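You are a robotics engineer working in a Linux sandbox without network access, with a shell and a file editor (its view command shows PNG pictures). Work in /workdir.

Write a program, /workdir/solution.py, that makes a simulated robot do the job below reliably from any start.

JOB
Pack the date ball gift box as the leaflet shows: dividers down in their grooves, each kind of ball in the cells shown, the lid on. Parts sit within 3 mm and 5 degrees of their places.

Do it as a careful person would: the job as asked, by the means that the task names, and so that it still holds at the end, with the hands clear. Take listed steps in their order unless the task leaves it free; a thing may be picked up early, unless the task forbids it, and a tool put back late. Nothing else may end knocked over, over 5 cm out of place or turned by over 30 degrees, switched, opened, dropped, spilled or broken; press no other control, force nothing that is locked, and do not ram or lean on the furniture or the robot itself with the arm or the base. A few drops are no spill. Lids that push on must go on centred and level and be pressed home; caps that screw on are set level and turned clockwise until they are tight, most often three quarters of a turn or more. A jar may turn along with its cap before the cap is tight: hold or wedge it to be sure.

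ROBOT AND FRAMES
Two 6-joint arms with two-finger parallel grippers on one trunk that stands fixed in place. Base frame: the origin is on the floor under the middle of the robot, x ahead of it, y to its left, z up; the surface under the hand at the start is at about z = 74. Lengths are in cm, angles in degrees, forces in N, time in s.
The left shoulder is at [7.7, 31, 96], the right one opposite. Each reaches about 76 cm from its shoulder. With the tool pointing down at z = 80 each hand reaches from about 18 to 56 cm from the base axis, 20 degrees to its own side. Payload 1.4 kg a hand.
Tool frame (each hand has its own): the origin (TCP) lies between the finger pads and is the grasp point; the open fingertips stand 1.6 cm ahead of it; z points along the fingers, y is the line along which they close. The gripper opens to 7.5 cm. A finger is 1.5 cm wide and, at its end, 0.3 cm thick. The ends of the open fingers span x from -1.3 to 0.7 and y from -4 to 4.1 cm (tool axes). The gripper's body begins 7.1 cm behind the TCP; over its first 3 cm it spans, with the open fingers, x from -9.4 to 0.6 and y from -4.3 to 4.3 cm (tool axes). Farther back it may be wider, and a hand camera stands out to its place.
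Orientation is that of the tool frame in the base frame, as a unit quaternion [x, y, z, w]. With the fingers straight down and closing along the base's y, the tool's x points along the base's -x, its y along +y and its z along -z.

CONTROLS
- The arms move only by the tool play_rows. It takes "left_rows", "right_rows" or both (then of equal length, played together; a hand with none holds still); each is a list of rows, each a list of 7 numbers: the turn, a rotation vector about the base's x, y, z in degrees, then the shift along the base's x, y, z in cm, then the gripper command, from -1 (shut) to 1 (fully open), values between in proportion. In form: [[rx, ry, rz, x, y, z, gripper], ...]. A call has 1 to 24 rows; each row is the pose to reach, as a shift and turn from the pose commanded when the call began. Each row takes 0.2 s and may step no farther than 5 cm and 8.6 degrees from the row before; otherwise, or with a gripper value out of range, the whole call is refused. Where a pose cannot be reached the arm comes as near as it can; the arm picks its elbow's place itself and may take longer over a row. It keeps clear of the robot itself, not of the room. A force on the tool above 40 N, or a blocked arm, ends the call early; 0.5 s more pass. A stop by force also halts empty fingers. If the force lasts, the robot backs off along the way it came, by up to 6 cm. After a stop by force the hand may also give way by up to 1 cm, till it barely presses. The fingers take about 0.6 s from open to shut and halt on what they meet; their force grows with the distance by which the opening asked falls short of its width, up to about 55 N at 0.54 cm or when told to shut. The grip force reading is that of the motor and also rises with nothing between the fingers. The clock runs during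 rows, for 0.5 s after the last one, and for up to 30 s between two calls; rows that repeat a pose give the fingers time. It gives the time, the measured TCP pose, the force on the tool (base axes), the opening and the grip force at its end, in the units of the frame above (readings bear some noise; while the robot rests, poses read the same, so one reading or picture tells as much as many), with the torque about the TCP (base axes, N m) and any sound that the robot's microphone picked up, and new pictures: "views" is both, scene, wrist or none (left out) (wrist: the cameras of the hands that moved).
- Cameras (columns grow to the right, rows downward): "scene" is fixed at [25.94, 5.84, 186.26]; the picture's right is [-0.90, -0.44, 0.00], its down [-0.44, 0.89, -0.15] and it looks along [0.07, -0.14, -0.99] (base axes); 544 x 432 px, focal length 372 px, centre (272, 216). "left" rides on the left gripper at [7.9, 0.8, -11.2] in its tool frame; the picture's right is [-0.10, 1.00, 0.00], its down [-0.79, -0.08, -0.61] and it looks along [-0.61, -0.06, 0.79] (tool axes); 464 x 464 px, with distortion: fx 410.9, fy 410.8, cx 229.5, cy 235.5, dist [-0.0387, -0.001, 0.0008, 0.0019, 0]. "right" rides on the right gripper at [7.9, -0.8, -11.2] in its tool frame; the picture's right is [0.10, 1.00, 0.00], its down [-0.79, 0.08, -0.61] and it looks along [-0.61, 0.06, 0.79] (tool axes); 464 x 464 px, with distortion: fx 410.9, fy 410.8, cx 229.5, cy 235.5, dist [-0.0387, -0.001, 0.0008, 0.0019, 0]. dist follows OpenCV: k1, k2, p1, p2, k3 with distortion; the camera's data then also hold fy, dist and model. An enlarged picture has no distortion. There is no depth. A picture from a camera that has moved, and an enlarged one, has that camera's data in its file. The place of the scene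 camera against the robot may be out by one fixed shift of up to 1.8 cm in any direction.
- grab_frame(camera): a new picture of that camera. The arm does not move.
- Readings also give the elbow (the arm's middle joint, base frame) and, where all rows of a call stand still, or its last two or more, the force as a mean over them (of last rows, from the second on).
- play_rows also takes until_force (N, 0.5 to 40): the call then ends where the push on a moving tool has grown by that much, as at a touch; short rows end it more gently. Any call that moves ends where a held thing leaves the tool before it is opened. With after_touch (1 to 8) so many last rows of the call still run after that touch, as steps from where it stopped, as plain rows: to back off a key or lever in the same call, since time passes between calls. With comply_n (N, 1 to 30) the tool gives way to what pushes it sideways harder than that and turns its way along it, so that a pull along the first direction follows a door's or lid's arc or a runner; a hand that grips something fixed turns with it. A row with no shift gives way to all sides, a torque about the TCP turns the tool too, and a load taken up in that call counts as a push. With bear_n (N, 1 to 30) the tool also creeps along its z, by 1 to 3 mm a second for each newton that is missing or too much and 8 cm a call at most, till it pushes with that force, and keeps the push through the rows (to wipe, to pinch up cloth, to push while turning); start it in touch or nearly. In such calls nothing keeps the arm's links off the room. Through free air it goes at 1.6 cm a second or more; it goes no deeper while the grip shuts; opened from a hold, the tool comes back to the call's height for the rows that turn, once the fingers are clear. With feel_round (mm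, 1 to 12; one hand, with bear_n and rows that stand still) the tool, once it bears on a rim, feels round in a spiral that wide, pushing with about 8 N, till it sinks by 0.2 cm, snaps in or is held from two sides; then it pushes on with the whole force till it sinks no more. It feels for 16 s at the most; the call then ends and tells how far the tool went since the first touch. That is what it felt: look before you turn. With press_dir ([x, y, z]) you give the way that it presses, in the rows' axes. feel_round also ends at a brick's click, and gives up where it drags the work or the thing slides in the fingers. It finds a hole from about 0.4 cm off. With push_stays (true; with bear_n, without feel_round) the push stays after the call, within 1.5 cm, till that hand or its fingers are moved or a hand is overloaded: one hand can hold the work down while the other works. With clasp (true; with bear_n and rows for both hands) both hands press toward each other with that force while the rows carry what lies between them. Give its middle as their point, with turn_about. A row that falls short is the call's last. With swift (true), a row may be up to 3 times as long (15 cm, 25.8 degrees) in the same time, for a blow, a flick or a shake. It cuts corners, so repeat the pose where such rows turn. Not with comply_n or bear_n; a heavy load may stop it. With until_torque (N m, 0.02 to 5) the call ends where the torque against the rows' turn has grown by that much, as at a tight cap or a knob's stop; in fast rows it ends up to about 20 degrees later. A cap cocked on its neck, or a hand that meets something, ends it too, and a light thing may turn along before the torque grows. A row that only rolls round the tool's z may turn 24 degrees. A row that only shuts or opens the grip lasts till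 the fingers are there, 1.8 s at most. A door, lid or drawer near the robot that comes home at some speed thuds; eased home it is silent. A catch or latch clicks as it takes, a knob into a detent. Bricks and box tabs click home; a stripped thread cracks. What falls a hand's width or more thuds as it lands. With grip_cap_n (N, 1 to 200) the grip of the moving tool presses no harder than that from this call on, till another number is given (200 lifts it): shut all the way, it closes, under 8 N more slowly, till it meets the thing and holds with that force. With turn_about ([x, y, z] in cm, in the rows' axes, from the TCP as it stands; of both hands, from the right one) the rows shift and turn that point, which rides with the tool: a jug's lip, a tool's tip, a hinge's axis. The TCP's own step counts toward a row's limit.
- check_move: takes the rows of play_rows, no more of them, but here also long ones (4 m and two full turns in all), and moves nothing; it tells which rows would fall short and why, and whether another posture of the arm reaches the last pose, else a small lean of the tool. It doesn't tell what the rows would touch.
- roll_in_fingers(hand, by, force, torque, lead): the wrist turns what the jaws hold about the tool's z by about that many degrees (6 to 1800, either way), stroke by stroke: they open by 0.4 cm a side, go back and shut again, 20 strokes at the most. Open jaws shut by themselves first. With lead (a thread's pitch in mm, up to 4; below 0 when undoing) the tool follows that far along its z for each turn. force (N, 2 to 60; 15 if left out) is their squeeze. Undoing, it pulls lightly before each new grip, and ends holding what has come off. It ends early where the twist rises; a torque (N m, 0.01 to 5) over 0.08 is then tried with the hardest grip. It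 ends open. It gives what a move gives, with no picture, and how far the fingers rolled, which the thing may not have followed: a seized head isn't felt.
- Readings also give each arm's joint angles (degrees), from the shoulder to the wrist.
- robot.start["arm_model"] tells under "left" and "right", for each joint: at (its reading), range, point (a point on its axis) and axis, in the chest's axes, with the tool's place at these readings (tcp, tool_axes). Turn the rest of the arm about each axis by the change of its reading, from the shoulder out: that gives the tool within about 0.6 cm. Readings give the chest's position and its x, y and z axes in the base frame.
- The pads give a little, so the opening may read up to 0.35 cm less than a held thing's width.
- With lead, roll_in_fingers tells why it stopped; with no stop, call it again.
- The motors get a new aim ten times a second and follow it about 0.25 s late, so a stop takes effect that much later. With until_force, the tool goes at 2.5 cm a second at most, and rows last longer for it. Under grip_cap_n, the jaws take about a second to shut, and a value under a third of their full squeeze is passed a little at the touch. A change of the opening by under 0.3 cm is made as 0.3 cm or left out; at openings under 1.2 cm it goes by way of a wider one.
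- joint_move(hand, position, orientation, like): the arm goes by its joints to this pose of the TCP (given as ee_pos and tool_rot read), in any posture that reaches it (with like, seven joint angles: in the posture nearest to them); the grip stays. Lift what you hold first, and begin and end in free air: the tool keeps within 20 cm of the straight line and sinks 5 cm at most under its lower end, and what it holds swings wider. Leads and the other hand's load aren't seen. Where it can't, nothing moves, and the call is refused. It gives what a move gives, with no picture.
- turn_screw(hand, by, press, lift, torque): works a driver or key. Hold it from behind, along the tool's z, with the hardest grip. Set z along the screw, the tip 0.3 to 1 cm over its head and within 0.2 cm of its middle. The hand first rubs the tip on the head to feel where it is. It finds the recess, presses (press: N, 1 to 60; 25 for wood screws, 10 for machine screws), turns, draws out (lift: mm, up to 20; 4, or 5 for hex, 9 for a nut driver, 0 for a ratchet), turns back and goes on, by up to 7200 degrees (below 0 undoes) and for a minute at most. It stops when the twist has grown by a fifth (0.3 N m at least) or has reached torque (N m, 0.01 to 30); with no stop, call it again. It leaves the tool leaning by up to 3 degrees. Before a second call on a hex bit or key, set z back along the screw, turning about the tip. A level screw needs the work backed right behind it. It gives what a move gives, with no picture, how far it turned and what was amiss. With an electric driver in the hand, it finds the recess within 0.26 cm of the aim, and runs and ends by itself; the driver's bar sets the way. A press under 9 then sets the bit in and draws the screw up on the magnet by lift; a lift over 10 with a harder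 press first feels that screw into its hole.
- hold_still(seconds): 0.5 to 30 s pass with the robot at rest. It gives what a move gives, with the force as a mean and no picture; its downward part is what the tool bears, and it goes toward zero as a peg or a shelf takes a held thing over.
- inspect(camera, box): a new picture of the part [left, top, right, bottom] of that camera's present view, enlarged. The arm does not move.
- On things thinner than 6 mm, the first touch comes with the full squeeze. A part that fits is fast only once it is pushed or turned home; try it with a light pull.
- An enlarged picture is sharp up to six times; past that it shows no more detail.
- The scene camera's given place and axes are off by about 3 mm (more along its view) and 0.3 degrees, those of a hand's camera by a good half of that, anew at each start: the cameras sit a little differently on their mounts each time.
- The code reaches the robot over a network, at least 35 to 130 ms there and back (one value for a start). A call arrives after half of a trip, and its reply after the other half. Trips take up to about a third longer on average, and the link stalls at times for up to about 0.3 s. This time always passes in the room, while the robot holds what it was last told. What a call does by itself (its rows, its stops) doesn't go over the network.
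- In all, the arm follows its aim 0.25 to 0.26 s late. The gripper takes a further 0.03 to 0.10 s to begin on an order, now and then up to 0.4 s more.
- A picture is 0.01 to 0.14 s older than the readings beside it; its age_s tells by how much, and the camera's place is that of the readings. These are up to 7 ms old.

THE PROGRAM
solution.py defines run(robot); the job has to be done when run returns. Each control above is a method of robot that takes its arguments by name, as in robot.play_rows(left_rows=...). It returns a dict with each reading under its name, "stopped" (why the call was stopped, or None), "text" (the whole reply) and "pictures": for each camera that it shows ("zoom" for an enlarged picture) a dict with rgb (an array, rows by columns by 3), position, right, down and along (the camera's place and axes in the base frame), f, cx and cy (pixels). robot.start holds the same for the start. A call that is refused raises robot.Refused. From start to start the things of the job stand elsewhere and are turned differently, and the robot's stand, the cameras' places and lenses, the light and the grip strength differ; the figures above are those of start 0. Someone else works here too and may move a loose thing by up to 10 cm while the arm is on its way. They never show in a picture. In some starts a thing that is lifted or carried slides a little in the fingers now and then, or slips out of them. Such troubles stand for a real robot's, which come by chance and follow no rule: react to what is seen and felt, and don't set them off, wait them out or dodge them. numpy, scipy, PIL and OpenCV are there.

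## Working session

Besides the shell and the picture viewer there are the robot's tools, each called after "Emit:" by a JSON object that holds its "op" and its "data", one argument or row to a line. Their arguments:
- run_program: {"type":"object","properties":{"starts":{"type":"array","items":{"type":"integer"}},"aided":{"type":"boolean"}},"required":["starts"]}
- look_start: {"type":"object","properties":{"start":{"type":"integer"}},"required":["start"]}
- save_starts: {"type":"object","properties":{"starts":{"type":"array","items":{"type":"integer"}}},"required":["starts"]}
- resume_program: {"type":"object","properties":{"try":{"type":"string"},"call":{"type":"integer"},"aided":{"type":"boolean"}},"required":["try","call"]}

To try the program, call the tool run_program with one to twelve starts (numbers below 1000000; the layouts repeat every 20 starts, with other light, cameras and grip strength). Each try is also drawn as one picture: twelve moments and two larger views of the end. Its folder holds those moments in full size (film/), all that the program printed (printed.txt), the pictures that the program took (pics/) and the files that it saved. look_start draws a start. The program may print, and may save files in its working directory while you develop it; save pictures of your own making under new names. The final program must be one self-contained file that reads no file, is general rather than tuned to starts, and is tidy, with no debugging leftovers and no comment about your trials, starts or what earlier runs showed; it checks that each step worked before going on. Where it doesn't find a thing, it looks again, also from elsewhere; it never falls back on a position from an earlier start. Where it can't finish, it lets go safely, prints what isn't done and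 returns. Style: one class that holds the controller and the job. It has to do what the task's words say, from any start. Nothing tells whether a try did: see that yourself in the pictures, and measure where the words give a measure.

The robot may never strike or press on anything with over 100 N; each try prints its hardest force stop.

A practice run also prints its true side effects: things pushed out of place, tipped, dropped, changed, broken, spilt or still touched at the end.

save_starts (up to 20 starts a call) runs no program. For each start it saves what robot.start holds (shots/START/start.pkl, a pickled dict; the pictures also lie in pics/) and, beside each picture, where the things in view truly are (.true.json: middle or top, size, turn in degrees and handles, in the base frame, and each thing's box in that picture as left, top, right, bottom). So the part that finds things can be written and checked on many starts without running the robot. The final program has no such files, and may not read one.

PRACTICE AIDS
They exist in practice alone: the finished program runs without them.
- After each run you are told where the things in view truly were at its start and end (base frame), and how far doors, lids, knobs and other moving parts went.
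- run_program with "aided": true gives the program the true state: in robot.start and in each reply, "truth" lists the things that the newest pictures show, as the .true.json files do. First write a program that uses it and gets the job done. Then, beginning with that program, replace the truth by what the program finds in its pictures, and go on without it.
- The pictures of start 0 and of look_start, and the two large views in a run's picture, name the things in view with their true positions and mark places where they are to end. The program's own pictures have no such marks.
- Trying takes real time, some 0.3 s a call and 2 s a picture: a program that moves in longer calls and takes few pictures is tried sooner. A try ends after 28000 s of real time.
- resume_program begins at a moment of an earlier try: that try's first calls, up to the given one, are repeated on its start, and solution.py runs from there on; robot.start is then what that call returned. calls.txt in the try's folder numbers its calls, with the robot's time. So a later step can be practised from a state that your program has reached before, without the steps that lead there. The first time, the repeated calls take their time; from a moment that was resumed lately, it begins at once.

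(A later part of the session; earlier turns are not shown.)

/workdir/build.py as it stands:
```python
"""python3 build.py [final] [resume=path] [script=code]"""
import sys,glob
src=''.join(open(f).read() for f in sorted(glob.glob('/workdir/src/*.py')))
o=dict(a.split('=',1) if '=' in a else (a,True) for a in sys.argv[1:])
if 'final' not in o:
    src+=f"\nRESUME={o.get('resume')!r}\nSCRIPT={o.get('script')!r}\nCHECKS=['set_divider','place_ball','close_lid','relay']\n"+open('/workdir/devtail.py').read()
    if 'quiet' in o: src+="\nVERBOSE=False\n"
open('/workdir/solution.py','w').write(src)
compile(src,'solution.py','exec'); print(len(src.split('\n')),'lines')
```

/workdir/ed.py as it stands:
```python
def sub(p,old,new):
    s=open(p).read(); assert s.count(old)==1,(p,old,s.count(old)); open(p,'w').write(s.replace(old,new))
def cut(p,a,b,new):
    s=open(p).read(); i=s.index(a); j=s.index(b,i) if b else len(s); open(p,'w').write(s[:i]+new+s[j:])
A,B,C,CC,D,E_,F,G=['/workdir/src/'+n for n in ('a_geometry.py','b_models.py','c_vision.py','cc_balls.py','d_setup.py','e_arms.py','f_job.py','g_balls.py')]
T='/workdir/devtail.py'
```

```bash
cd /workdir; cat e1.py; ls; wc -l src/*.py
```

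```text
from ed import *
cut(G,'    def room_at(','    def loose(','''    def room_at(self, points):
        """How far points on the table are from the box, from the lid and from the wedge behind it where the leaflet is."""
        (u, v, _), (x, y, _) = (apply(inv(part.local), points).T for part in (self.box, self.lid))
        return np.minimum(np.maximum(abs(u) - 6, abs(v) - 15.2), np.maximum(-x - 6, abs(y) - 15.2 - np.maximum(x - 3, 0)))

''')
sub(G,'''            self.rims = np.vstack([self.rims, spot_rims(view)])
''','''            rims = spot_rims(view)
            self.rims = np.vstack([self.rims, rims[self.room_at(rims) > 4]])
''')
cut(G,'    def grasp_on(','    def costs(','''    def grasp_on(self, arm, centre, tilt):
        """The grasp on a ball that leaves the fingers most room for the least turn of the hand, and what it costs."""
        others = np.array([ball.local[:3, 3] for ball in self.loose() if norm(ball.local[:3, 3] - centre) > 1])
        rims, options = self.rims[norm(self.rims - centre) < 5], []
        for turn_by in range(-90, 91, 15):
            grasp = holding(centre, BALL_IN_HAND, bearing(centre - arm.base) + turn_by, tilt)
            tips = (centre + np.outer((-2.6, -2, 2, 2.6), grasp[:3, 1]))[:, None]
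            rooms = (norm((tips - rims)[..., :2]) - 0.3, norm(tips - others.reshape(-1, 3)) - BALL_RADIUS,
                     self.room_at(apply(grasp, OPEN_FINGERS)))
            cramped = max(0, -min(body_gap(arm, read_pose(arm, raised(grasp, height))) for height in (0, 3)))
            cost = 0.15 * abs(turn_by) + 40 * sum(1 - room.min(initial=1) for room in rooms) + 15 * cramped
            options.append((cost + self.distrust(grasp), turn_by, grasp))
        return next((grasp, cost) for cost, turn_by, grasp in sorted(options, key=lambda option: option[0])
                    if turn_by == 0 or self.miss(arm, grasp) < 0.3)

''')
sub(A,"UP = np.array(","OPEN_FINGERS = np.array([(x, y, z) for x, z in ((0, 1.6), (-3, -1.6), (1, -1)) for y in (-2.7, 2.7)])\nUP = np.array(")
cut(G,'    def relay(','    # ------------------------------------------------------------ the whole job','''    def best_relay(self, kind):
        """The cost, ball, tilt and spot with which the left hand best lays a ball of this kind out for the right."""
        spot, balls = self.free_spot(self.right), [ball for ball in self.loose() if ball.kind == kind]
        costs = np.array([self.costs(self.left, ball.local[:3, 3], True) for ball in balls])
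        costs += self.costs(self.left, spot, True)
        return costs.min(), balls[costs.min(1).argmin()], BALL_TILTS[costs.min(0).argmin()], spot

    def relay(self, ball, tilt, spot):
        self.park(self.right)
        return self.take_ball(self.left, ball, tilt) and self.lay_down(self.left, ball, spot)

    def fill_cell(self, cells):
        """Go for one of these cells, with the ball, the hand and the tilt that suit best. Tells whether that went well."""
        options = []
        for arm in self.arms:
            there = {cell: self.costs(arm, apply(self.box.local, CELLS[cell] + UP), False) for cell in cells}
            for ball in self.loose():
                if fitting := [cell for cell in cells if self.key[cell] == ball.kind]:
                    here, far = self.costs(arm, ball.local[:3, 3], True), 0.3 * norm(ball.local[:3, 3] - self.right.base)
                    options += [(cost + far, cost, arm, ball, tilt, cell) for cell in fitting
                                for cost, tilt in zip(np.maximum(here, there[cell]), BALL_TILTS)]
        if not options:
            return False
        _, cost, arm, ball, tilt, cell = min(options, key=lambda option: option[0])
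        if cost > 50 and self.vacated:
            detour, *relay = self.best_relay(ball.kind)
            if detour < cost - 5:
                return self.relay(*relay)
        return self.place_ball(arm, ball, tilt, cell)

    def fill_row(self, row):
        for _ in range(20):
            if not (cells := [cell for cell in row if cell not in self.packed]):
                return
            if not self.fill_cell(cells):
                self.survey()
        raise RuntimeError("not all balls could be found and taken")

''')
__pycache__
an1.py
an10.py
an11.py
an12.py
an13.py
an14.py
an15.py
an16.py
an16h.py
an17.py
an18.py
an19.py
an2.py
an20.py
an21.py
an22.py
an23.py
an24.py
an25.py
an26.py
an27.py
an28.py
an29.py
an3.py
an30.py
an31.py
an32.py
an33.py
an34.py
an35.py
an36.py
an4.py
an40.py
an41.py
an42.py
an43.py
an44.py
an45.py
an46.py
an47.py
an48.py
an49.py
an5.py
an50.py
an51.py
an52.py
an6.py
an7.py
an8.py
an9.py
build.py
dev.py
devtail.py
e1.py
e2.py
e3.py
e4.py
ed.py
exp1.py
exp2.py
exp_drop.txt
exp_high.txt
fitlib.py
kin.py
lib.py
mod.py
mont.py
pics
runs
s1.py
shots
slides.py
solution.py
src
src_bak_026
src_bak_030
src_bak_038
src_bak_039
start0
summ.py
t1.py
t2.py
t3.py
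t_fall.py
t_scene.py
t_win.py
t_win2.py
t_win3.py
tones.npy
tr.py
tr2.py
v
vis.py
  240 src/a_geometry.py
  112 src/b_models.py
  261 src/c_vision.py
  141 src/cc_balls.py
   27 src/d_setup.py
  266 src/e_arms.py
  229 src/f_job.py
  271 src/g_balls.py
 1547 total
```

```bash
cd /workdir; cat src/g_balls.py
```

```text
    # ------------------------------------------------------------ balls

    def read_leaflet(self):
        """The leaflet stands behind the lid; its picture from above is low on the right."""
        for spot in ((14, -13, 9), (14, -4, 10), (14, -22, 10), (16, -13, 16), (14, 8, 10)):
            self.face(self.right, self.lid.local[:3, 3] + spot, "leaflet", 30, 38)
            self.key = read_key(self.snap(self.right))
            if self.key:
                return
        raise RuntimeError("the leaflet could not be read")

    def room_at(self, points):
        """How far points on the table are from the box, from the lid and from the wedge behind it where the leaflet is."""
        (u, v, _), (x, y, _) = (apply(inv(part.local), points).T for part in (self.box, self.lid))
        return np.minimum(np.maximum(abs(u) - 6, abs(v) - 15.2), np.maximum(-x - 6, abs(y) - 15.2 - np.maximum(x - 3, 0)))

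    def loose(self):
        return [ball for ball in self.balls if ball.parent is None]

    def missing(self):
        """The kinds of which the key has more than are mapped."""
        return list(Counter(self.key) - Counter(ball.kind for ball in self.balls))

    def survey(self):
        """Map the balls that lie about, looking to the left of the box and then all round till none is missing."""
        self.balls, self.left.opening = list(self.packed.values()), max(self.left.opening, BALL_OPENING)
        self.park(self.right)
        self.find(self.left, self.box)
        for spot in ((-4, 33), (8, 33), (-10, 33), (0, 45), (0, 20), (-12, 12), (-12, -8), (10, 12), (10, -8), (0, -22)):
            self.face(self.left, np.r_[self.box.local[:2, 3] + spot, BALL_Z], "box", 60, 40)
            view = self.snap(self.left)
            rims = spot_rims(view)
            self.rims = np.vstack([self.rims, rims[self.room_at(rims) > 4]])
            for seen in spot_balls(view):
                centre, as_knob = (at_height(view, project(view, seen)[0], z)[0] for z in (BALL_Z, BALL_Z + LID_HEIGHT))
                if self.room_at(centre) > 0 and self.room_at(as_knob) > -3:
                    self.balls = [ball for ball in self.balls if norm(pose_of(ball)[:3, 3] - centre) > 2.8]
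                    self.balls.append(body("ball", ball_shape(), frame(centre), kind=kind_of(view, seen)))
            if not self.missing():
                return
        self.rescue()

    def rescue(self):
        """A missing ball may have fallen into a cell. If that is not one for its kind, it is lifted out."""
        self.find(self.left, self.box)
        view, cells = self.snap(self.left), [cell for cell in range(len(CELLS)) if cell not in self.packed]
        traces = {cell: trace([view], apply(self.box.local, CELLS[cell]), (0.7, 0.7, 0.15)) for cell in cells}
        cell = max(cells, key=lambda cell: traces[cell][1][0])
        ball = body("ball", ball_shape(), frame(apply(inv(self.box.local), traces[cell][0])), self.box, kind=self.missing()[0])
        for _ in range(4):
            if not ((arm := self.gather(ball, cell, (-45, 45))) and self.clasp(arm, BALL_GRIP, 1.5, 3.45)):
                return
            if ball.kind == self.key[cell]:
                self.let_go(arm, ball, 0.5, self.box)
                return self.tend(arm, ball, cell)
            self.grip(arm, 3.75)
            self.sink(arm, -0.6 / forward(arm, arm.q)[1][5, SHOULDER])
            self.grip(arm, 0, grip_cap_n=BALL_GRIP)
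            ball.local = frame(CELLS[cell])
            self.back_off(arm, 6)
            if self.holds(arm):
                ball.parent, ball.local = arm.hand, frame((0, 0, FINGER_TIP))
                self.lay_down(arm, ball, self.free_spot(arm))
                return self.survey()
            self.watch(arm, ball, True)

    def distrust(self, grasp):
        """A cost for each time that a grasp like this one has failed."""
        return 20 * sum(norm(step[:3]) < 35 and norm(step[3:]) < 3 for step in (gap(T, grasp) for T in self.failures))

    def grasp_on(self, arm, centre, tilt):
        """The grasp on a ball that leaves the fingers most room for the least turn of the hand, and what it costs."""
        others = np.array([ball.local[:3, 3] for ball in self.loose() if norm(ball.local[:3, 3] - centre) > 1])
        rims, options = self.rims[norm(self.rims - centre) < 5], []
        for turn_by in range(-90, 91, 15):
            grasp = holding(centre, BALL_IN_HAND, bearing(centre - arm.base) + turn_by, tilt)
            tips = (centre + np.outer((-2.6, -2, 2, 2.6), grasp[:3, 1]))[:, None]
            rooms = (norm((tips - rims)[..., :2]) - 0.3, norm(tips - others.reshape(-1, 3)) - BALL_RADIUS,
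                     self.room_at(apply(grasp, OPEN_FINGERS)))
            cramped = max(0, -min(body_gap(arm, read_pose(arm, raised(grasp, height))) for height in (0, 3)))
            cost = 0.15 * abs(turn_by) + 40 * sum(1 - room.min(initial=1) for room in rooms) + 15 * cramped
            options.append((cost + self.distrust(grasp), turn_by, grasp))
        return next((grasp, cost) for cost, turn_by, grasp in sorted(options, key=lambda option: option[0])
                    if turn_by == 0 or self.miss(arm, grasp) < 0.3)

    def costs(self, arm, point, loose):
        """What each tilt costs an arm that holds a ball at this point, on the table or over the box."""
        straight = (holding(point, BALL_IN_HAND, bearing(point - arm.base), tilt) for tilt in BALL_TILTS)
        grasps = [self.grasp_on(arm, point, tilt) for tilt in BALL_TILTS] if loose else [(T, self.distrust(T)) for T in straight]
        return np.array([cost + self.strain(arm, [T, raised(T, 3)], 85) for T, cost in grasps]) + 0.4 * np.abs(BALL_TILTS)

    def close_in(self, arm, ball, grasp):
        """Bring the open fingers round a ball, looking at it anew at each stop."""
        mapped, sightings, arm.opening = ball.local[:3, 3].copy(), [], BALL_OPENING
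        for back in (8, 3.5, 0, 0, 0):
            goal = frame(ball.local[:3, 3] - mapped) @ grasp @ frame((0, 0, -back))
            if not sightings:
                arrived = self.travel(arm, goal, "box", 85)
            elif len(sightings) < 3:
                arrived = self.move(arm, goal)
            elif (np.abs(apply(inv(arm.hand.local), ball.local[:3, 3]) - BALL_IN_HAND) > 0.22).any():
                arrived = self.nudge(arm, goal, BALL_IN_HAND[None], free=False)
            else:
                break
            view = self.snap(arm)
            seen = spot_balls(view, ball.local[:3, 3], 1.5 if sightings else 4.5)
            seen = [centre for centre in seen if sightings or (kind_of(view, centre) == ball.kind and self.room_at(centre) > -1)]
            if not (arrived and seen):
                self.back_off(arm)
                return False
            sightings.append((view.pose[:3, 3], min(seen, key=lambda centre: norm(centre - ball.local[:3, 3]))))
            ball.local[:3, 3] = pinpoint(np.r_[sightings[-1][1][:2], BALL_Z], (9, 9, 0.5), sightings)
        return True

    def take_ball(self, arm, ball, tilt):
        """Lift a ball with a light grip. A way that fails is noted, so that others are tried first."""
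        grasp = self.grasp_on(arm, ball.local[:3, 3], tilt)[0]
        if self.close_in(arm, ball, grasp) and self.clasp(arm, BALL_GRIP, 2.85, 3.45):
            spot = np.r_[apply(grasp, BALL_IN_HAND)[:2], ball.local[2, 3]]
            in_hand = apply(inv(arm.hand.local), ball.local[:3, 3]) * [1, 0, 1]
            ball.parent, ball.local = arm.hand, inv(holding((0, 0, 0), in_hand, 0, tilt))
            self.back_off(arm)
            if self.holds(arm):
                self.vacated.append(spot)
                return True
        self.failures.append(grasp)
        return False

    def lower_into(self, arm, part, cell, heading):
        """Bring a held ball, or the bare fingertips, over a cell till the tips are just clear of the dividers."""
        def entry():
            return frame((*CELLS[cell, :2], RIM + 0.2 - apply(inv(part.local), TIP_OUTLINE)[:, 2].min()), heading)
        for _ in range(2):
            if self.bring(arm, part, entry(), entry()[:3, 3], arm.side * np.array([70, 55, 40, 85])):
                if self.line_up(arm, part, entry(), (0.1, 0.1, 1)):
                    self.sink(arm, self.landing(arm, part, entry())[0])
                    return self.holds(arm)
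            if not self.holds(arm):
                return False
        self.failures.append(self.box.local @ entry() @ inv(part.local))
        return False

    def place_ball(self, arm, ball, tilt, cell):
        """Carry a ball over its cell and let it drop in. If the hand cannot get there, the ball is laid back."""
        if arm is self.right or self.right.site != "watch":
            self.park(self.other(arm))
        if not self.take_ball(arm, ball, tilt):
            return False
        heading = bearing(apply(self.box.local, CELLS[cell]) - arm.base) - yaw_of(self.box.local)
        if not self.lower_into(arm, ball, cell, heading):
            return self.holds(arm) and self.lay_down(arm, ball, self.vacated[-1])
        self.let_go(arm, ball, 0.55, self.box)
        return self.tend(arm, ball, cell)

    def tend(self, arm, ball, cell):
        """Look whether a ball lies in its cell. If it has rolled aside, ease it back to the middle."""
        for tries_left in range(5, -1, -1):
            if arm:
                ball.local = frame(CELLS[cell])
                if not (self.watch(arm, ball, True) and ball.share > 0.45):
                    return False
                print("rests", ball.share, ball.local[:3, 3] - CELLS[cell], *true_offset(self, ball, frame(CELLS[cell])))  #DEV
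            if not tries_left or norm((ball.local[:3, 3] - CELLS[cell])[:2]) < 0.25:
                break
            if arm := self.gather(ball, cell, range(-90, 90, 15)):
                self.let_go(arm, ball, 0.5, self.box)
        self.packed[cell] = ball
        self.balls = self.loose() + list(self.packed.values())
        return True

    def gather(self, ball, cell, headings):
        """Close the fingertips round the middle of a cell, along the way that its ball lies off. Gives the arm that has it."""
        off, options = (ball.local[:3, 3] - CELLS[cell])[:2], []
        for arm, heading, tilt in product(self.arms, headings, BALL_TILTS):
            entry, hold = frame((*CELLS[cell, :2], RIM + 0.2), heading), holding((0, 0, 0), lowest_tip(tilt), 0, tilt)
            grasp = self.box.local @ entry @ hold
            cost = self.strain(arm, [grasp, raised(grasp, 3)], 85) + self.distrust(grasp)
            askew = wrap(heading + yaw_of(self.box.local) - bearing(self.box.local[:3, 3] - arm.base))
            options.append((cost + 0.4 * abs(tilt) + 0.2 * abs(askew) + 100 * abs(off @ entry[:2, 0]), arm, entry, hold))
        _, arm, entry, hold = min(options, key=lambda option: option[0])
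        self.grip(arm, 2 * (abs(off @ entry[:2, 1]) + BALL_RADIUS + 0.15))
        tips = body("fingertips", ball_shape(), inv(hold), arm.hand)
        if self.lower_into(arm, tips, cell, yaw_of(entry)):
            self.grip(arm, CAGE_OPENING, grip_cap_n=BALL_GRIP)
            return arm

    def free_spot(self, arm):
        """Of the spots where balls have lain, the one that suits this arm best."""
        def crowding(spot):
            return sum(max(0, 4.5 - norm(ball.local[:3, 3] - spot)) for ball in self.loose())
        return min(self.vacated, key=lambda spot: self.costs(arm, spot, True).min() + 100 * crowding(spot))

    def lay_down(self, arm, ball, spot):
        tilt = BALL_TILTS[self.costs(arm, spot, True).argmin()]
        goal = self.grasp_on(arm, spot + 0.15 * UP, tilt)[0] @ frame(BALL_IN_HAND - ball.local[:3, 3])
        self.park(self.other(arm))
        self.travel(arm, raised(goal, 1.5), "box", goal[2, 3] + 7)
        if not self.holds(arm):
            return False
        self.move(arm, goal, free=False)
        self.let_go(arm, ball, 0.8, None)
        return True

    def relay(self, kind):
        """The left hand lays a ball of this kind where the right hand reaches it."""
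        spot, balls = self.free_spot(self.right), [ball for ball in self.loose() if ball.kind == kind]
        costs = np.array([self.costs(self.left, ball.local[:3, 3], True) for ball in balls]) + self.costs(self.left, spot, True)
        ball, tilt = balls[costs.min(1).argmin()], BALL_TILTS[costs.min(0).argmin()]
        self.park(self.right)
        return self.take_ball(self.left, ball, tilt) and self.lay_down(self.left, ball, spot)

    def fill_row(self, row):
        """Fill these cells, each time with the ball, the hand and the tilt that suit best."""
        for _ in range(18):
            cells, options = [cell for cell in row if cell not in self.packed], []
            if not cells:
                return
            for arm in self.arms:
                there = {cell: self.costs(arm, apply(self.box.local, CELLS[cell] + UP), False) for cell in cells}
                for ball in self.loose():
                    if fitting := [cell for cell in cells if self.key[cell] == ball.kind]:
                        here = self.costs(arm, ball.local[:3, 3], True)
                        options += [(cost, arm, ball, tilt, cell) for cell in fitting
                                    for cost, tilt in zip(np.maximum(here, there[cell]), BALL_TILTS)]
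            if options:
                cost, arm, ball, tilt, cell = min(options, key=lambda o: o[0] + 0.3 * norm(o[2].local[:3, 3] - self.right.base))
                if self.relay(ball.kind) if cost > 50 and self.vacated else self.place_ball(arm, ball, tilt, cell):
                    continue
            self.survey()
        raise RuntimeError("not all balls could be found and taken")

    # ------------------------------------------------------------ the whole job

    def prepare(self):
        """Find out how the cameras sit on the hands, where the box and the lid are, and what the leaflet shows."""
        for arm in self.arms:
            self.park(arm)
            arm.hand.mount = frame(-fingertip_shift([arm.lens, self.snap(arm)])) @ arm.mount
        self.find(self.right, self.box)
        self.lid.local[:2, 3] = self.box.local[:2, 3] + (16, 0)
        self.rack.local[:2, 3] = self.box.local[:2, 3] + (0, -22)
        self.find(self.right, self.lid)
        self.read_leaflet()
        self.park(self.right)
        self.find(self.left, self.box)

    def withdraw(self):
        """Lay down what a hand still holds where it was taken, and clear both hands away."""
        for arm in sorted(self.arms, key=lambda one: one.pickup is not None):
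            if arm.pickup is not None and arm.opening == 0 and self.holds(arm):
                self.travel(arm, raised(arm.pickup, 3), arm.site)
                self.move(arm, raised(arm.pickup, 0.2), free=False)
                self.grip(arm, arm.hand.width + 1)
            self.park(arm)

    def pack(self):
        steps = [("looking the things over", self.prepare), *((f"divider {k + 1}", partial(self.set_divider, k)) for k in range(6)),
                 ("finding the balls", self.survey), ("the far row", partial(self.fill_row, [0, 1, 2, 3, 4, 5])),
                 ("the near row", partial(self.fill_row, [6, 7, 8, 9, 10, 11])), ("the lid", self.close_lid)]
        try:
            while steps:
                steps[0][1]()
                steps.pop(0)
        except (RuntimeError, self.robot.Refused) as trouble:
            print(f"Stopped: {trouble}. Not done: {', '.join(name for name, _ in steps)}.")
        with suppress(RuntimeError, self.robot.Refused):
            self.withdraw()


def run(robot):
    Packer(robot).pack()
```

```bash
cd /workdir; python3 - <<'EOF'
s=open('e1.py').read()
i=s.index('sub(A,"UP = np.array("')
rest=s[i:].replace('sub(A,"UP = np.array(","OPEN_FINGERS','sub(A,"\\nUP = np.array(","\\nOPEN_FINGERS')
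exec("from ed import *\n"+rest)
EOF
grep -n "OPEN_FINGERS" src/*.py; cat s1.py; python3 build.py resume=/workdir/runs/044_start45/state878.pkl script="$(cat s1.py)"
```

```text
src/a_geometry.py:43:OPEN_FINGERS = np.array([(x, y, z) for x, z in ((0, 1.6), (-3, -1.6), (1, -1)) for y in (-2.7, 2.7)])
src/g_balls.py:79:                     self.room_at(apply(grasp, OPEN_FINGERS)))
def jolt(part, d, yaw, frame=frame): part.local = frame(d) @ part.local @ frame(yaw=yaw); print('JOLT', part.name, d, yaw)
P.rims=P.rims[:0]; P.survey()
P.fill_row([8,9,10,11])
jolt(P.lid,(-3,9,0),-14); jolt(P.box,(4,8,0),10); P.robot.drop=.3
P.close_lid(); P.withdraw()
1715 lines
```

```bash
cd /workdir; cat src/a_geometry.py src/b_models.py
```

```text
"""Pack the date ball gift box: dividers, balls by the leaflet's key, lid.

Each part is a model made of blocks, fitted to the edges in the pictures. The fit also tells where
the hands truly are, so every close move is steered by what the cameras see. While one hand sets a
divider or the lid, the other hand's camera watches from the side. Lengths are in cm, angles in degrees.
"""
from collections import Counter
from contextlib import suppress
from functools import partial
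from itertools import product
from types import SimpleNamespace as Bag

import cv2
import numpy as np
from scipy.spatial.transform import Rotation as Rot

TABLE_Z = 74.0
PITCH, FLOOR, RIM = 4.6, 0.8, 3.0                # the box: cell size, height of its floor and its rim
CARD_HEIGHT, LONG_HALF, SHORT_HALF = 2.2, 14.0, 4.8
RACK_TOP, RACK_PITCH = 1.2, 3.09
LID_HEIGHT, KNOB_HEIGHT, LID_REST = 4.0, 2.2, 0.9
BALL_RADIUS, BALL_Z = 1.66, TABLE_Z + 1.85       # a ball lies on the table or on the thin tray
CELLS = np.array([(x, y, FLOOR + 1.6) for x in (PITCH / 2, -PITCH / 2) for y in PITCH * np.arange(2.5, -3, -1)])
FULL_OPENING, FINGER_TIP, ARM_GAP, LEAST_BEND = 7.5, 1.6, 6.0, 24
PLATE_X, PLATE_Z = 19.0, 84.3                    # the front edge of the robot's mounting plate
TIP_OUTLINE = np.array([(0.72, 0.42, 0), (0.61, 0.23, 1.5), (0.53, 0, 1.5), (-0.8, 0.04, 1.6)])
PLAIN, WOOD, RED, BLANK = range(4)               # what a block is made of; BLANK only hides things
STEP_NEEDED = np.array([0.13, 0.10, 0.10])       # least step of redness, warmth, brightness at an edge
KINDS = ["coconut", "plain date", "sesame", "pistachio"]
PRINTED_TONES = np.array([(0.1, 0.12, -0.3), (0.32, 0.35, -1.3), (0.2, 0.37, -0.6), (0.08, 0.39, -0.9)])  # against paper
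BALL_GRIP, FULL_GRIP, BALL_TILTS = 1.5, 200, np.arange(-14, 36, 7)
BALL_OPENING, CAGE_OPENING = 4.8, 2.9            # round a loose ball; round the top of one that lies in its cell
BALL_IN_HAND, KNOB_IN_HAND = np.array([-0.15, 0, 0.85]), np.array([-0.3, 0, 0.7])
CARD_HEAD_START, LID_HEAD_START = 0.45, 0.25     # by so much the end that a slanting way would carry astray goes in first
JOINTS = [0, 1, 3, 4, 5, 6]
SHOULDER, ELBOW = 1, 2                           # the shoulder raises and lowers the hand most exactly
JOINT_DRAG = np.array([0.22, 0.8, 0.48, 0.5, 0.55, 0.36])       # first guess of each joint's dead band
JOINT_SCATTER = np.array([0.07, 0.06, 0.13, 0.15, 0.13, 0.11])  # how exactly each joint can be set
JOINT_RUN_UP = np.array([0.3, 0.3, 0.4, 0.7, 0.6, 0.5])         # the shortest move that ends so exactly
JOINT_STIFFNESS = np.array([80, 80, 80, 10, 10, 10])            # N m per radian
HAND_SPHERES = np.array([(0, 0, -0.5, 3.5), (-2.5, 0, -4, 4.5), (-1.5, 0, -8.5, 5), (-7, 0, -8.5, 5),
                         (-4.4, 0, -14, 5), (7.9, 0, -11.2, 3)])
OPEN_FINGERS = np.array([(x, y, z) for x, z in ((0, 1.6), (-3, -1.6), (1, -1)) for y in (-2.7, 2.7)])
UP = np.array([0.0, 0.0, 1.0])

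# How far a fit may move a body: turns about, then shifts along, its own axes.
HAND_SLACK = (2.0, 2.0, 2.0, 0.6, 0.6, 0.6)
RESTING_SLACK = (0.01, 0.01, 0.7, 0.3, 0.3, 0.005)
FALLEN_SLACK = (3.0, 8.0, 1.0, 0.5, 0.5, 1.0)
RACKED_SLACK = (10.0, 0.1, 0.6, 0.2, 0.06, 0.01)
SEATED_SLACK = (1.0, 0.1, 0.3, 0.07, 0.04, 0.02)
PINCHED_SLACK = (0.5, 3.0, 0.5, 0.4, 0.15, 0.4)
KNOB_SLACK = (1.5, 1.5, 2.0, 0.3, 0.3, 0.3)
GROOVED_SLACK = (1.0, 2.0, 0.3, 0.07, 0.06, 0.5)


# ---------------------------------------------------------------- geometry

def frame(pos=(0, 0, 0), yaw=0.0, pitch=0.0, roll=0.0):
    T = np.eye(4)
    T[:3, :3] = Rot.from_euler("ZYX", [yaw, pitch, roll], degrees=True).as_matrix()
    T[:3, 3] = pos
    return T


def tool_frame(pos, yaw=0.0, tilt=0.0):
    """Fingers down, leaning forward by tilt in the direction yaw, with the camera behind them."""
    return frame(pos, yaw, 180 - tilt)


def turn(rotvec):
    return cv2.Rodrigues(np.radians(np.asarray(rotvec, float)))[0]


def inv(T):
    return np.linalg.inv(T)


def apply(T, points):
    return np.asarray(points, float) @ T[:3, :3].T + T[:3, 3]


def gap(A, B):
    """Turn and shift that take pose A to pose B, in the outer axes."""
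    return np.r_[Rot.from_matrix(B[:3, :3] @ A[:3, :3].T).as_rotvec(degrees=True), B[:3, 3] - A[:3, 3]]


def moved(T, step):
    M = np.eye(4)
    M[:3, :3] = turn(step[:3]) @ T[:3, :3]
    M[:3, 3] = T[:3, 3] + step[3:]
    return M


def raised(T, height):
    return frame(height * UP) @ T


def levelled(T, pivot=0.0):
    """The same pose turned upright about a point at this height in it."""
    return raised(frame(apply(T, pivot * UP), yaw_of(T)), -pivot)


def yaw_of(T):
    return np.degrees(np.arctan2(T[1, 0], T[0, 0]))


def bearing(vector):
    return np.degrees(np.arctan2(vector[1], vector[0]))


def wrap(angle, period=360):
    return (angle + period / 2) % period - period / 2


def norm(v):
    return np.linalg.norm(v, axis=-1)


def unit(v):
    return v / np.maximum(norm(v), 1e-9)[..., None]


def forward(arm, q):
    """Tool pose, Jacobian (per degree) and joint places of an arm at these joint angles."""
    R, p = arm.chest[:3, :3], arm.chest[:3, 3]
    axes, places = [], []
    for axis, point, angle in zip(arm.axes, arm.points, q - arm.zero):
        axes.append(R @ axis)
        places.append(R @ point + p)
        R = R @ turn(axis * angle)
        p = places[-1] - R @ point
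    T = np.eye(4)
    T[:3, :3], T[:3, 3] = R @ arm.tool[:3, :3], R @ arm.tool[:3, 3] + p
    axes, places = np.array(axes), np.array(places)
    return T, np.vstack([axes.T, np.radians(1) * np.cross(axes, T[:3, 3] - places).T]), places


def inverse(arm, goal, q, margin=2.0):
    """Joint angles for a pose, and by how much it is missed. The place counts for more than the turn."""
    weight = np.array([1, 1, 1, 5, 5, 5])
    low, high = arm.limits[:, 0] + margin, arm.limits[:, 1] - margin
    q = np.clip(q, low, high)
    for _ in range(40):
        T, J, _ = forward(arm, q)
        miss, J = gap(T, goal) * weight, J * weight[:, None]
        step = np.linalg.solve(J.T @ J + 1e-3 * np.eye(6), J.T @ miss)
        J = J * ~(((q <= low) & (step < 0)) | ((q >= high) & (step > 0)))
        step = np.linalg.solve(J.T @ J + 1e-3 * np.eye(6), J.T @ miss)
        q = np.clip(q + step * min(1, 20 / max(np.abs(step).max(), 1e-9)), low, high)
        if np.abs(step).max() < 1e-3:
            break
    return q, norm(miss)


def arm_spheres(arm, q):
    """Centres and radii of spheres that cover an arm from its elbow on."""
    T, _, places = forward(arm, q)
    links = np.vstack([np.linspace(places[2], places[3], 5), places[4]])
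    return np.vstack([apply(T, HAND_SPHERES[:, :3]), links]), np.r_[HAND_SPHERES[:, 3], [5] * 6]


def arms_gap(arm, q, other, other_q):
    (a, a_radii), (b, b_radii) = arm_spheres(arm, q), arm_spheres(other, other_q)
    return (norm(a[:, None] - b) - a_radii[:, None] - b_radii).min()


def body_gap(arm, T):
    """The room that a hand at this pose has from the robot's mounting plate, trunk and shoulder."""
    centres = apply(T, HAND_SPHERES[:, :3])
    x, y, z = apply(inv(arm.chest), centres).T
    gaps = [norm(np.maximum(np.c_[x, np.abs(y), z] - corner, 0)) for corner in ((17.3, 99, -11.7), (17.3, 10, -6))]
    return (np.array(gaps + [norm((centres - arm.base)[:, :2]) - 6.5]) - HAND_SPHERES[:, 3]).min() - 1.7


def overhang(arm, T, point):
    """By how much the sight from a hand at this pose to a point passes under the edge of the mounting plate."""
    eye = (T @ arm.hand.mount)[:3, 3]
    return max(0, PLATE_Z - np.interp(PLATE_X, (eye[0], point[0]), (eye[2], point[2])))


def tip_frame(pos, yaw=0.0, tilt=0.0):
    """The tool's pose when the fingertips are at pos."""
    return tool_frame(pos, yaw, tilt) @ frame((0, 0, -FINGER_TIP))


def holding(point, in_hand, yaw, tilt):
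    """The tool's pose when this point of the hand is at that point."""
    return tool_frame(point, yaw, tilt) @ frame(-in_hand)


def lowest_tip(tilt):
    """The point of the fingertips' edge that is lowest at this tilt, in the tool frame."""
    return np.array([np.clip(tilt / 20 - 0.15, -0.8, 0.5), 0, FINGER_TIP])


def paced(start, poses):
    """The same poses, with more put between those that lie too far apart for a row."""
    rows = []
    for T in poses:
        step = gap(start, T)
        n = int(max(norm(step[:3]) / 8.2, norm(step[3:]) / 4.6)) + 1
        rows += [moved(start, step * k / n) for k in range(1, n + 1)]
        start = T
    return rows


def rest_angles(arm, goal):
    """Joint angles from which a pose is best sought: the elbow up, the arm swung toward it."""
    side, radial = np.sign(arm.axes[0][2]), bearing(goal[:3, 3] - arm.base)
    return np.array([side * radial, 35, 75, 60, 90, side * wrap(radial - bearing(goal[:3, 1]) + 90)])


def swing(arm, T):
    return np.kron(np.eye(2), frame(yaw=bearing(T[:3, 3] - arm.base))[:3, :3])


def slant(arm, T):
    """How far a thing at this pose moves along its own x and y for each cm that the shoulder raises it."""
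    r = (T[:3, 3] - arm.base) @ T[:3, :3]
    return r[:2] * -r[2] / norm(r[:2]) ** 2


def true_pose(arm, read):
    """Where the hand is when its motors read this pose. The error swings round with the arm."""
    return moved(read, swing(arm, read) @ arm.bias)


def read_pose(arm, true):
    read = true
    for _ in range(3):
        read = moved(true, -swing(arm, read) @ arm.bias)
    return read


def viewpoint(arm, target, heading, elevation, distance):
    """The pose of a hand whose camera has the target in the upper part of its picture, clear of the fingers."""
    sight = arm.hand.mount[:3, :3] @ unit(np.array([0, -0.3, 1]))
    T = tool_frame((0, 0, 0), heading, 90 - elevation - np.degrees(np.arctan2(-sight[0], sight[2])))
    T[:3, 3] = target - T[:3, :3] @ (arm.hand.mount[:3, 3] + distance * sight)
    return T

# ---------------------------------------------------------------- models of the parts

def block(x, y, z, stuff, bevel=0.0):
    return [min(x), min(y), min(z), max(x), max(y), max(z), stuff, bevel]


def make_shape(blocks, ends=(), step=0.8):
    """A model made of blocks, with points strung along its edges. The ends are the points by which it is lined up."""
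    blocks = np.array(blocks, float)
    rows = []
    for b, a in product(blocks, range(3)):
        length = b[3 + a] - b[a]
        if b[6] == BLANK or length < 0.22:
            continue
        n = max(1, round(length / (step if length > 3 else step / 2)))
        for signs, k in product(product((-1, 1), repeat=2), range(n)):
            outward = np.insert(signs, a, 0)
            point = (b[:3] + b[3:6] + outward * (b[3:6] - b[:3])) / 2
            point[a] = b[a] + length * (k + 0.5) / n
            rows.append([*point, *np.eye(3)[a], *outward, length / n, b[6], b[7]])
    rows = np.array(rows).reshape(-1, 12)
    points, axes, outward = rows[:, :3], rows[:, 3:6], rows[:, 6:9]
    across, filled = np.cross(axes, outward), 0
    for probe in (outward, -outward, across, -across):
        p = (points + 0.01 * probe)[:, None]
        within = ((p > blocks[:, :3]) & (p < blocks[:, 3:6])).all(2)
        filled = filled + (within & (blocks[:, 6] == rows[:, 10:11])).any(1)
    rows = rows[filled % 2 == 1]
    return Bag(blocks=blocks, points=rows[:, :3], axes=rows[:, 3:6], outward=rows[:, 6:9], span=rows[:, 9],
               stuff=rows[:, 10], bevel=rows[:, 11], ends=np.array(list(ends), float))


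def between(half, cuts, width):
    """The stretches that remain of -half..half when slots of this width are cut at these places."""
    ends = [-half] + [c + s * width / 2 for c in cuts for s in (-1, 1)] + [half]
    return list(zip(ends[::2], ends[1::2]))


def box_shape():
    blocks = [block((-5.8, 5.8), (-15, 15), (0, FLOOR), WOOD, 0.1)]
    for s in (-1, 1):
        blocks += [block((s * 4.9, s * 5.3), (-14.5, 14.5), (FLOOR, RIM), WOOD, 0.05),
                   block((-4.9, 4.9), (s * 14.1, s * 14.5), (FLOOR, RIM), WOOD, 0.05)]
        for z, width in (((FLOOR, RIM - 0.2), 0.42), ((RIM - 0.2, RIM), 0.62)):
            blocks += [block((s * 4.6, s * 4.9), y, z, WOOD) for y in between(14.1, PITCH * np.arange(-2, 3), width)]
            blocks += [block(x, (s * 13.8, s * 14.1), z, WOOD) for x in between(4.6, [0], width)]
    return make_shape(blocks)


def divider_shape(long):
    """Along x, standing on z = 0. The long one has five slots from above, a short one has one from below."""
    half, cuts = (LONG_HALF, PITCH * np.arange(-2, 3)) if long else (SHORT_HALF, [0])
    layers = [((0, 1.07), [], 0), ((1.07, 2.0), cuts, 0.42), ((2.0, CARD_HEIGHT), cuts, 0.62)]
    blocks = [block(x, (-0.145, 0.145), z if long else CARD_HEIGHT - np.array(z), RED)
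              for z, slots, width in layers for x in between(half, slots, width)]
    return make_shape(blocks, [(-half, 0, 0), (half, 0, 0)], 0.6)


def rack_shape():
    middle = -2.5 * RACK_PITCH
    blocks = [block((-14.85, 14.85), (middle - 9.38, middle + 9.38), (0, RACK_TOP), WOOD, 0.3)]
    for s, y in product((-1, 1), between(9.25, RACK_PITCH * np.arange(-2.5, 3), 0.6)):
        blocks.append(block((s * 2.2, s * 3.4), middle + np.array(y), (RACK_TOP, RACK_TOP + 0.7), WOOD))
    return make_shape(blocks)


def lid_shape():
    top = LID_HEIGHT
    blocks = [block((-5.73, 5.73), (-0.8, 0.8), (top, top + 0.03), WOOD),
              block((-1.3, 1.3), (-1.3, 1.3), (top, top + KNOB_HEIGHT), BLANK)]
    for s in (-1, 1):
        blocks += [block((s * 5.4, s * 5.7), (-14.9, 14.9), (0, top), RED),
                   block((-5.4, 5.4), (s * 14.6, s * 14.9), (0, top), RED),
                   block((s * 4.2, s * 5.4), (-14.6, 14.6), (top - 0.3, top), RED),
                   block((-4.2, 4.2), (s * 13.4, s * 14.6), (top - 0.3, top), RED),
                   block((s * 5.7, s * 5.73), (-0.8, 0.8), (0, top), WOOD)]
    return make_shape(blocks, product((-5.4, 5.4), (-14.6, 14.6), [0]))


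def ball_shape():
    return make_shape([block((-r, r), (-r, r), (-h, h), BLANK) for r, h in ((1.7, 0.6), (1.2, 1.6))], [(0, 0, 0)])


def gripper_hulls(width, own):
    """Corners of convex pieces that cover a gripper, in its tool frame."""
    sections = [(1.9, -1.0, 0.8, 0.5), (-1.6, -3.0, 1.1, 1.15), (-5.2, -5.4, 1.5, 2.8), (-7.1, -9.4, 1.6, 3.1)]
    hulls = [[(x, s * (width / 2 + y), z) for z, front, back, thick in pair for x in (front, back) for y in (-0.2, thick)]
             for s in (-1, 1) for pair in zip(sections, sections[1:])]
    hulls.append(list(product((-9.4, -0.5 if own else 1.6), (-5.2, 5.2), (-6.6, -10.2))))
    return hulls if own else hulls + [list(product((-8, -1), (-3.5, 3.5), (-10, -22))),
                                      list(product((-1, 10), (-3, 3), (-9, -14)))]


def body(name, shape, local, parent=None, slack=None, kind=None):
    """Something with a pose, which may ride on another body."""
    return Bag(name=name, shape=shape, local=local, parent=parent, slack=slack, kind=kind, seen=False)


def pose_of(thing):
    return thing.local if thing.parent is None else pose_of(thing.parent) @ thing.local


def rides_on(thing, other):
    return thing is other or (thing.parent is not None and rides_on(thing.parent, other))


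def attach(thing, parent, slack):
    pose = pose_of(thing)
    thing.parent, thing.slack = parent, slack
    thing.local = pose if parent is None else inv(pose_of(parent)) @ pose
```

Emit:
{"op": "resume_program", "data": {
  "try": "044_start45",
  "call": 878,
  "aided": true
}}

```text
start 45: the program ran to its end; ended at 2955 s after 667 calls; force stops 0; side effects: none; picture: runs/046_start45/film.png
truly, at the start (base frame, cm): wooden gift box middle [39.7, -4.9, 75.5], turned -90.0 degrees; long divider middle [42.1, -26.6, 76.3], turned -5.0 degrees; short divider middle [41.9, -29.7, 76.3], turned -5.0 degrees; short divider middle [41.6, -32.8, 76.3], turned -5.0 degrees; short divider middle [41.4, -35.9, 76.3], turned -5.0 degrees; short divider middle [41.1, -39.0, 76.3], turned -5.0 degrees; short divider middle [40.9, -42.0, 76.3], turned -5.0 degrees; coconut ball middle [41.7, 30.0, 76.0], turned 62.0 degrees; plain date ball middle [48.6, 31.7, 76.0], turned 48.0 degrees; sesame ball middle [34.2, 31.0, 76.0], turned 29.0 degrees; pistachio ball middle [52.1, 39.0, 75.6], turned 62.0 degrees; coconut ball middle [42.1, 38.1, 75.6], turned 83.0 degrees; plain date ball middle [48.9, 25.2, 76.0], turned 87.0 degrees; sesame ball middle [30.6, 25.4, 76.0], turned 110.0 degrees; pistachio ball middle [33.1, 39.1, 75.6], turned 152.0 degrees; coconut ball middle [43.3, 23.4, 76.0], turned 150.0 degrees
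truly, at the end (base frame, cm): wooden gift box middle [38.9, -5.6, 75.5], turned -89.0 degrees; long divider middle [38.9, -5.6, 75.9], turned 91.0 degrees; short divider middle [39.1, -14.8, 75.9], turned 2.0 degrees; short divider middle [39.0, -10.2, 75.9], turned 1.0 degrees; short divider middle [38.9, -5.6, 75.9], turned 1.0 degrees; short divider middle [38.8, -1.1, 75.9], turned 1.0 degrees; short divider middle [38.7, 3.5, 75.9], turned 1.0 degrees; coconut ball middle [41.1, 5.9, 76.4], turned 26.0 degrees; plain date ball middle [41.0, 1.4, 76.4], turned 73.0 degrees; sesame ball middle [40.9, -3.1, 76.4], turned -20.0 degrees; pistachio ball middle [36.6, -17.3, 76.4], turned 102.0 degrees; coconut ball middle [41.1, -12.5, 76.4], turned -55.0 degrees; plain date ball middle [41.5, -17.1, 76.4], turned 40.0 degrees; sesame ball middle [36.7, -12.6, 76.4], turned -99.0 degrees; pistachio ball middle [41.2, -7.8, 76.4], turned 36.0 degrees; coconut ball middle [36.3, -3.4, 76.4], turned -13.0 degrees
cpu 192 calls 1545
```

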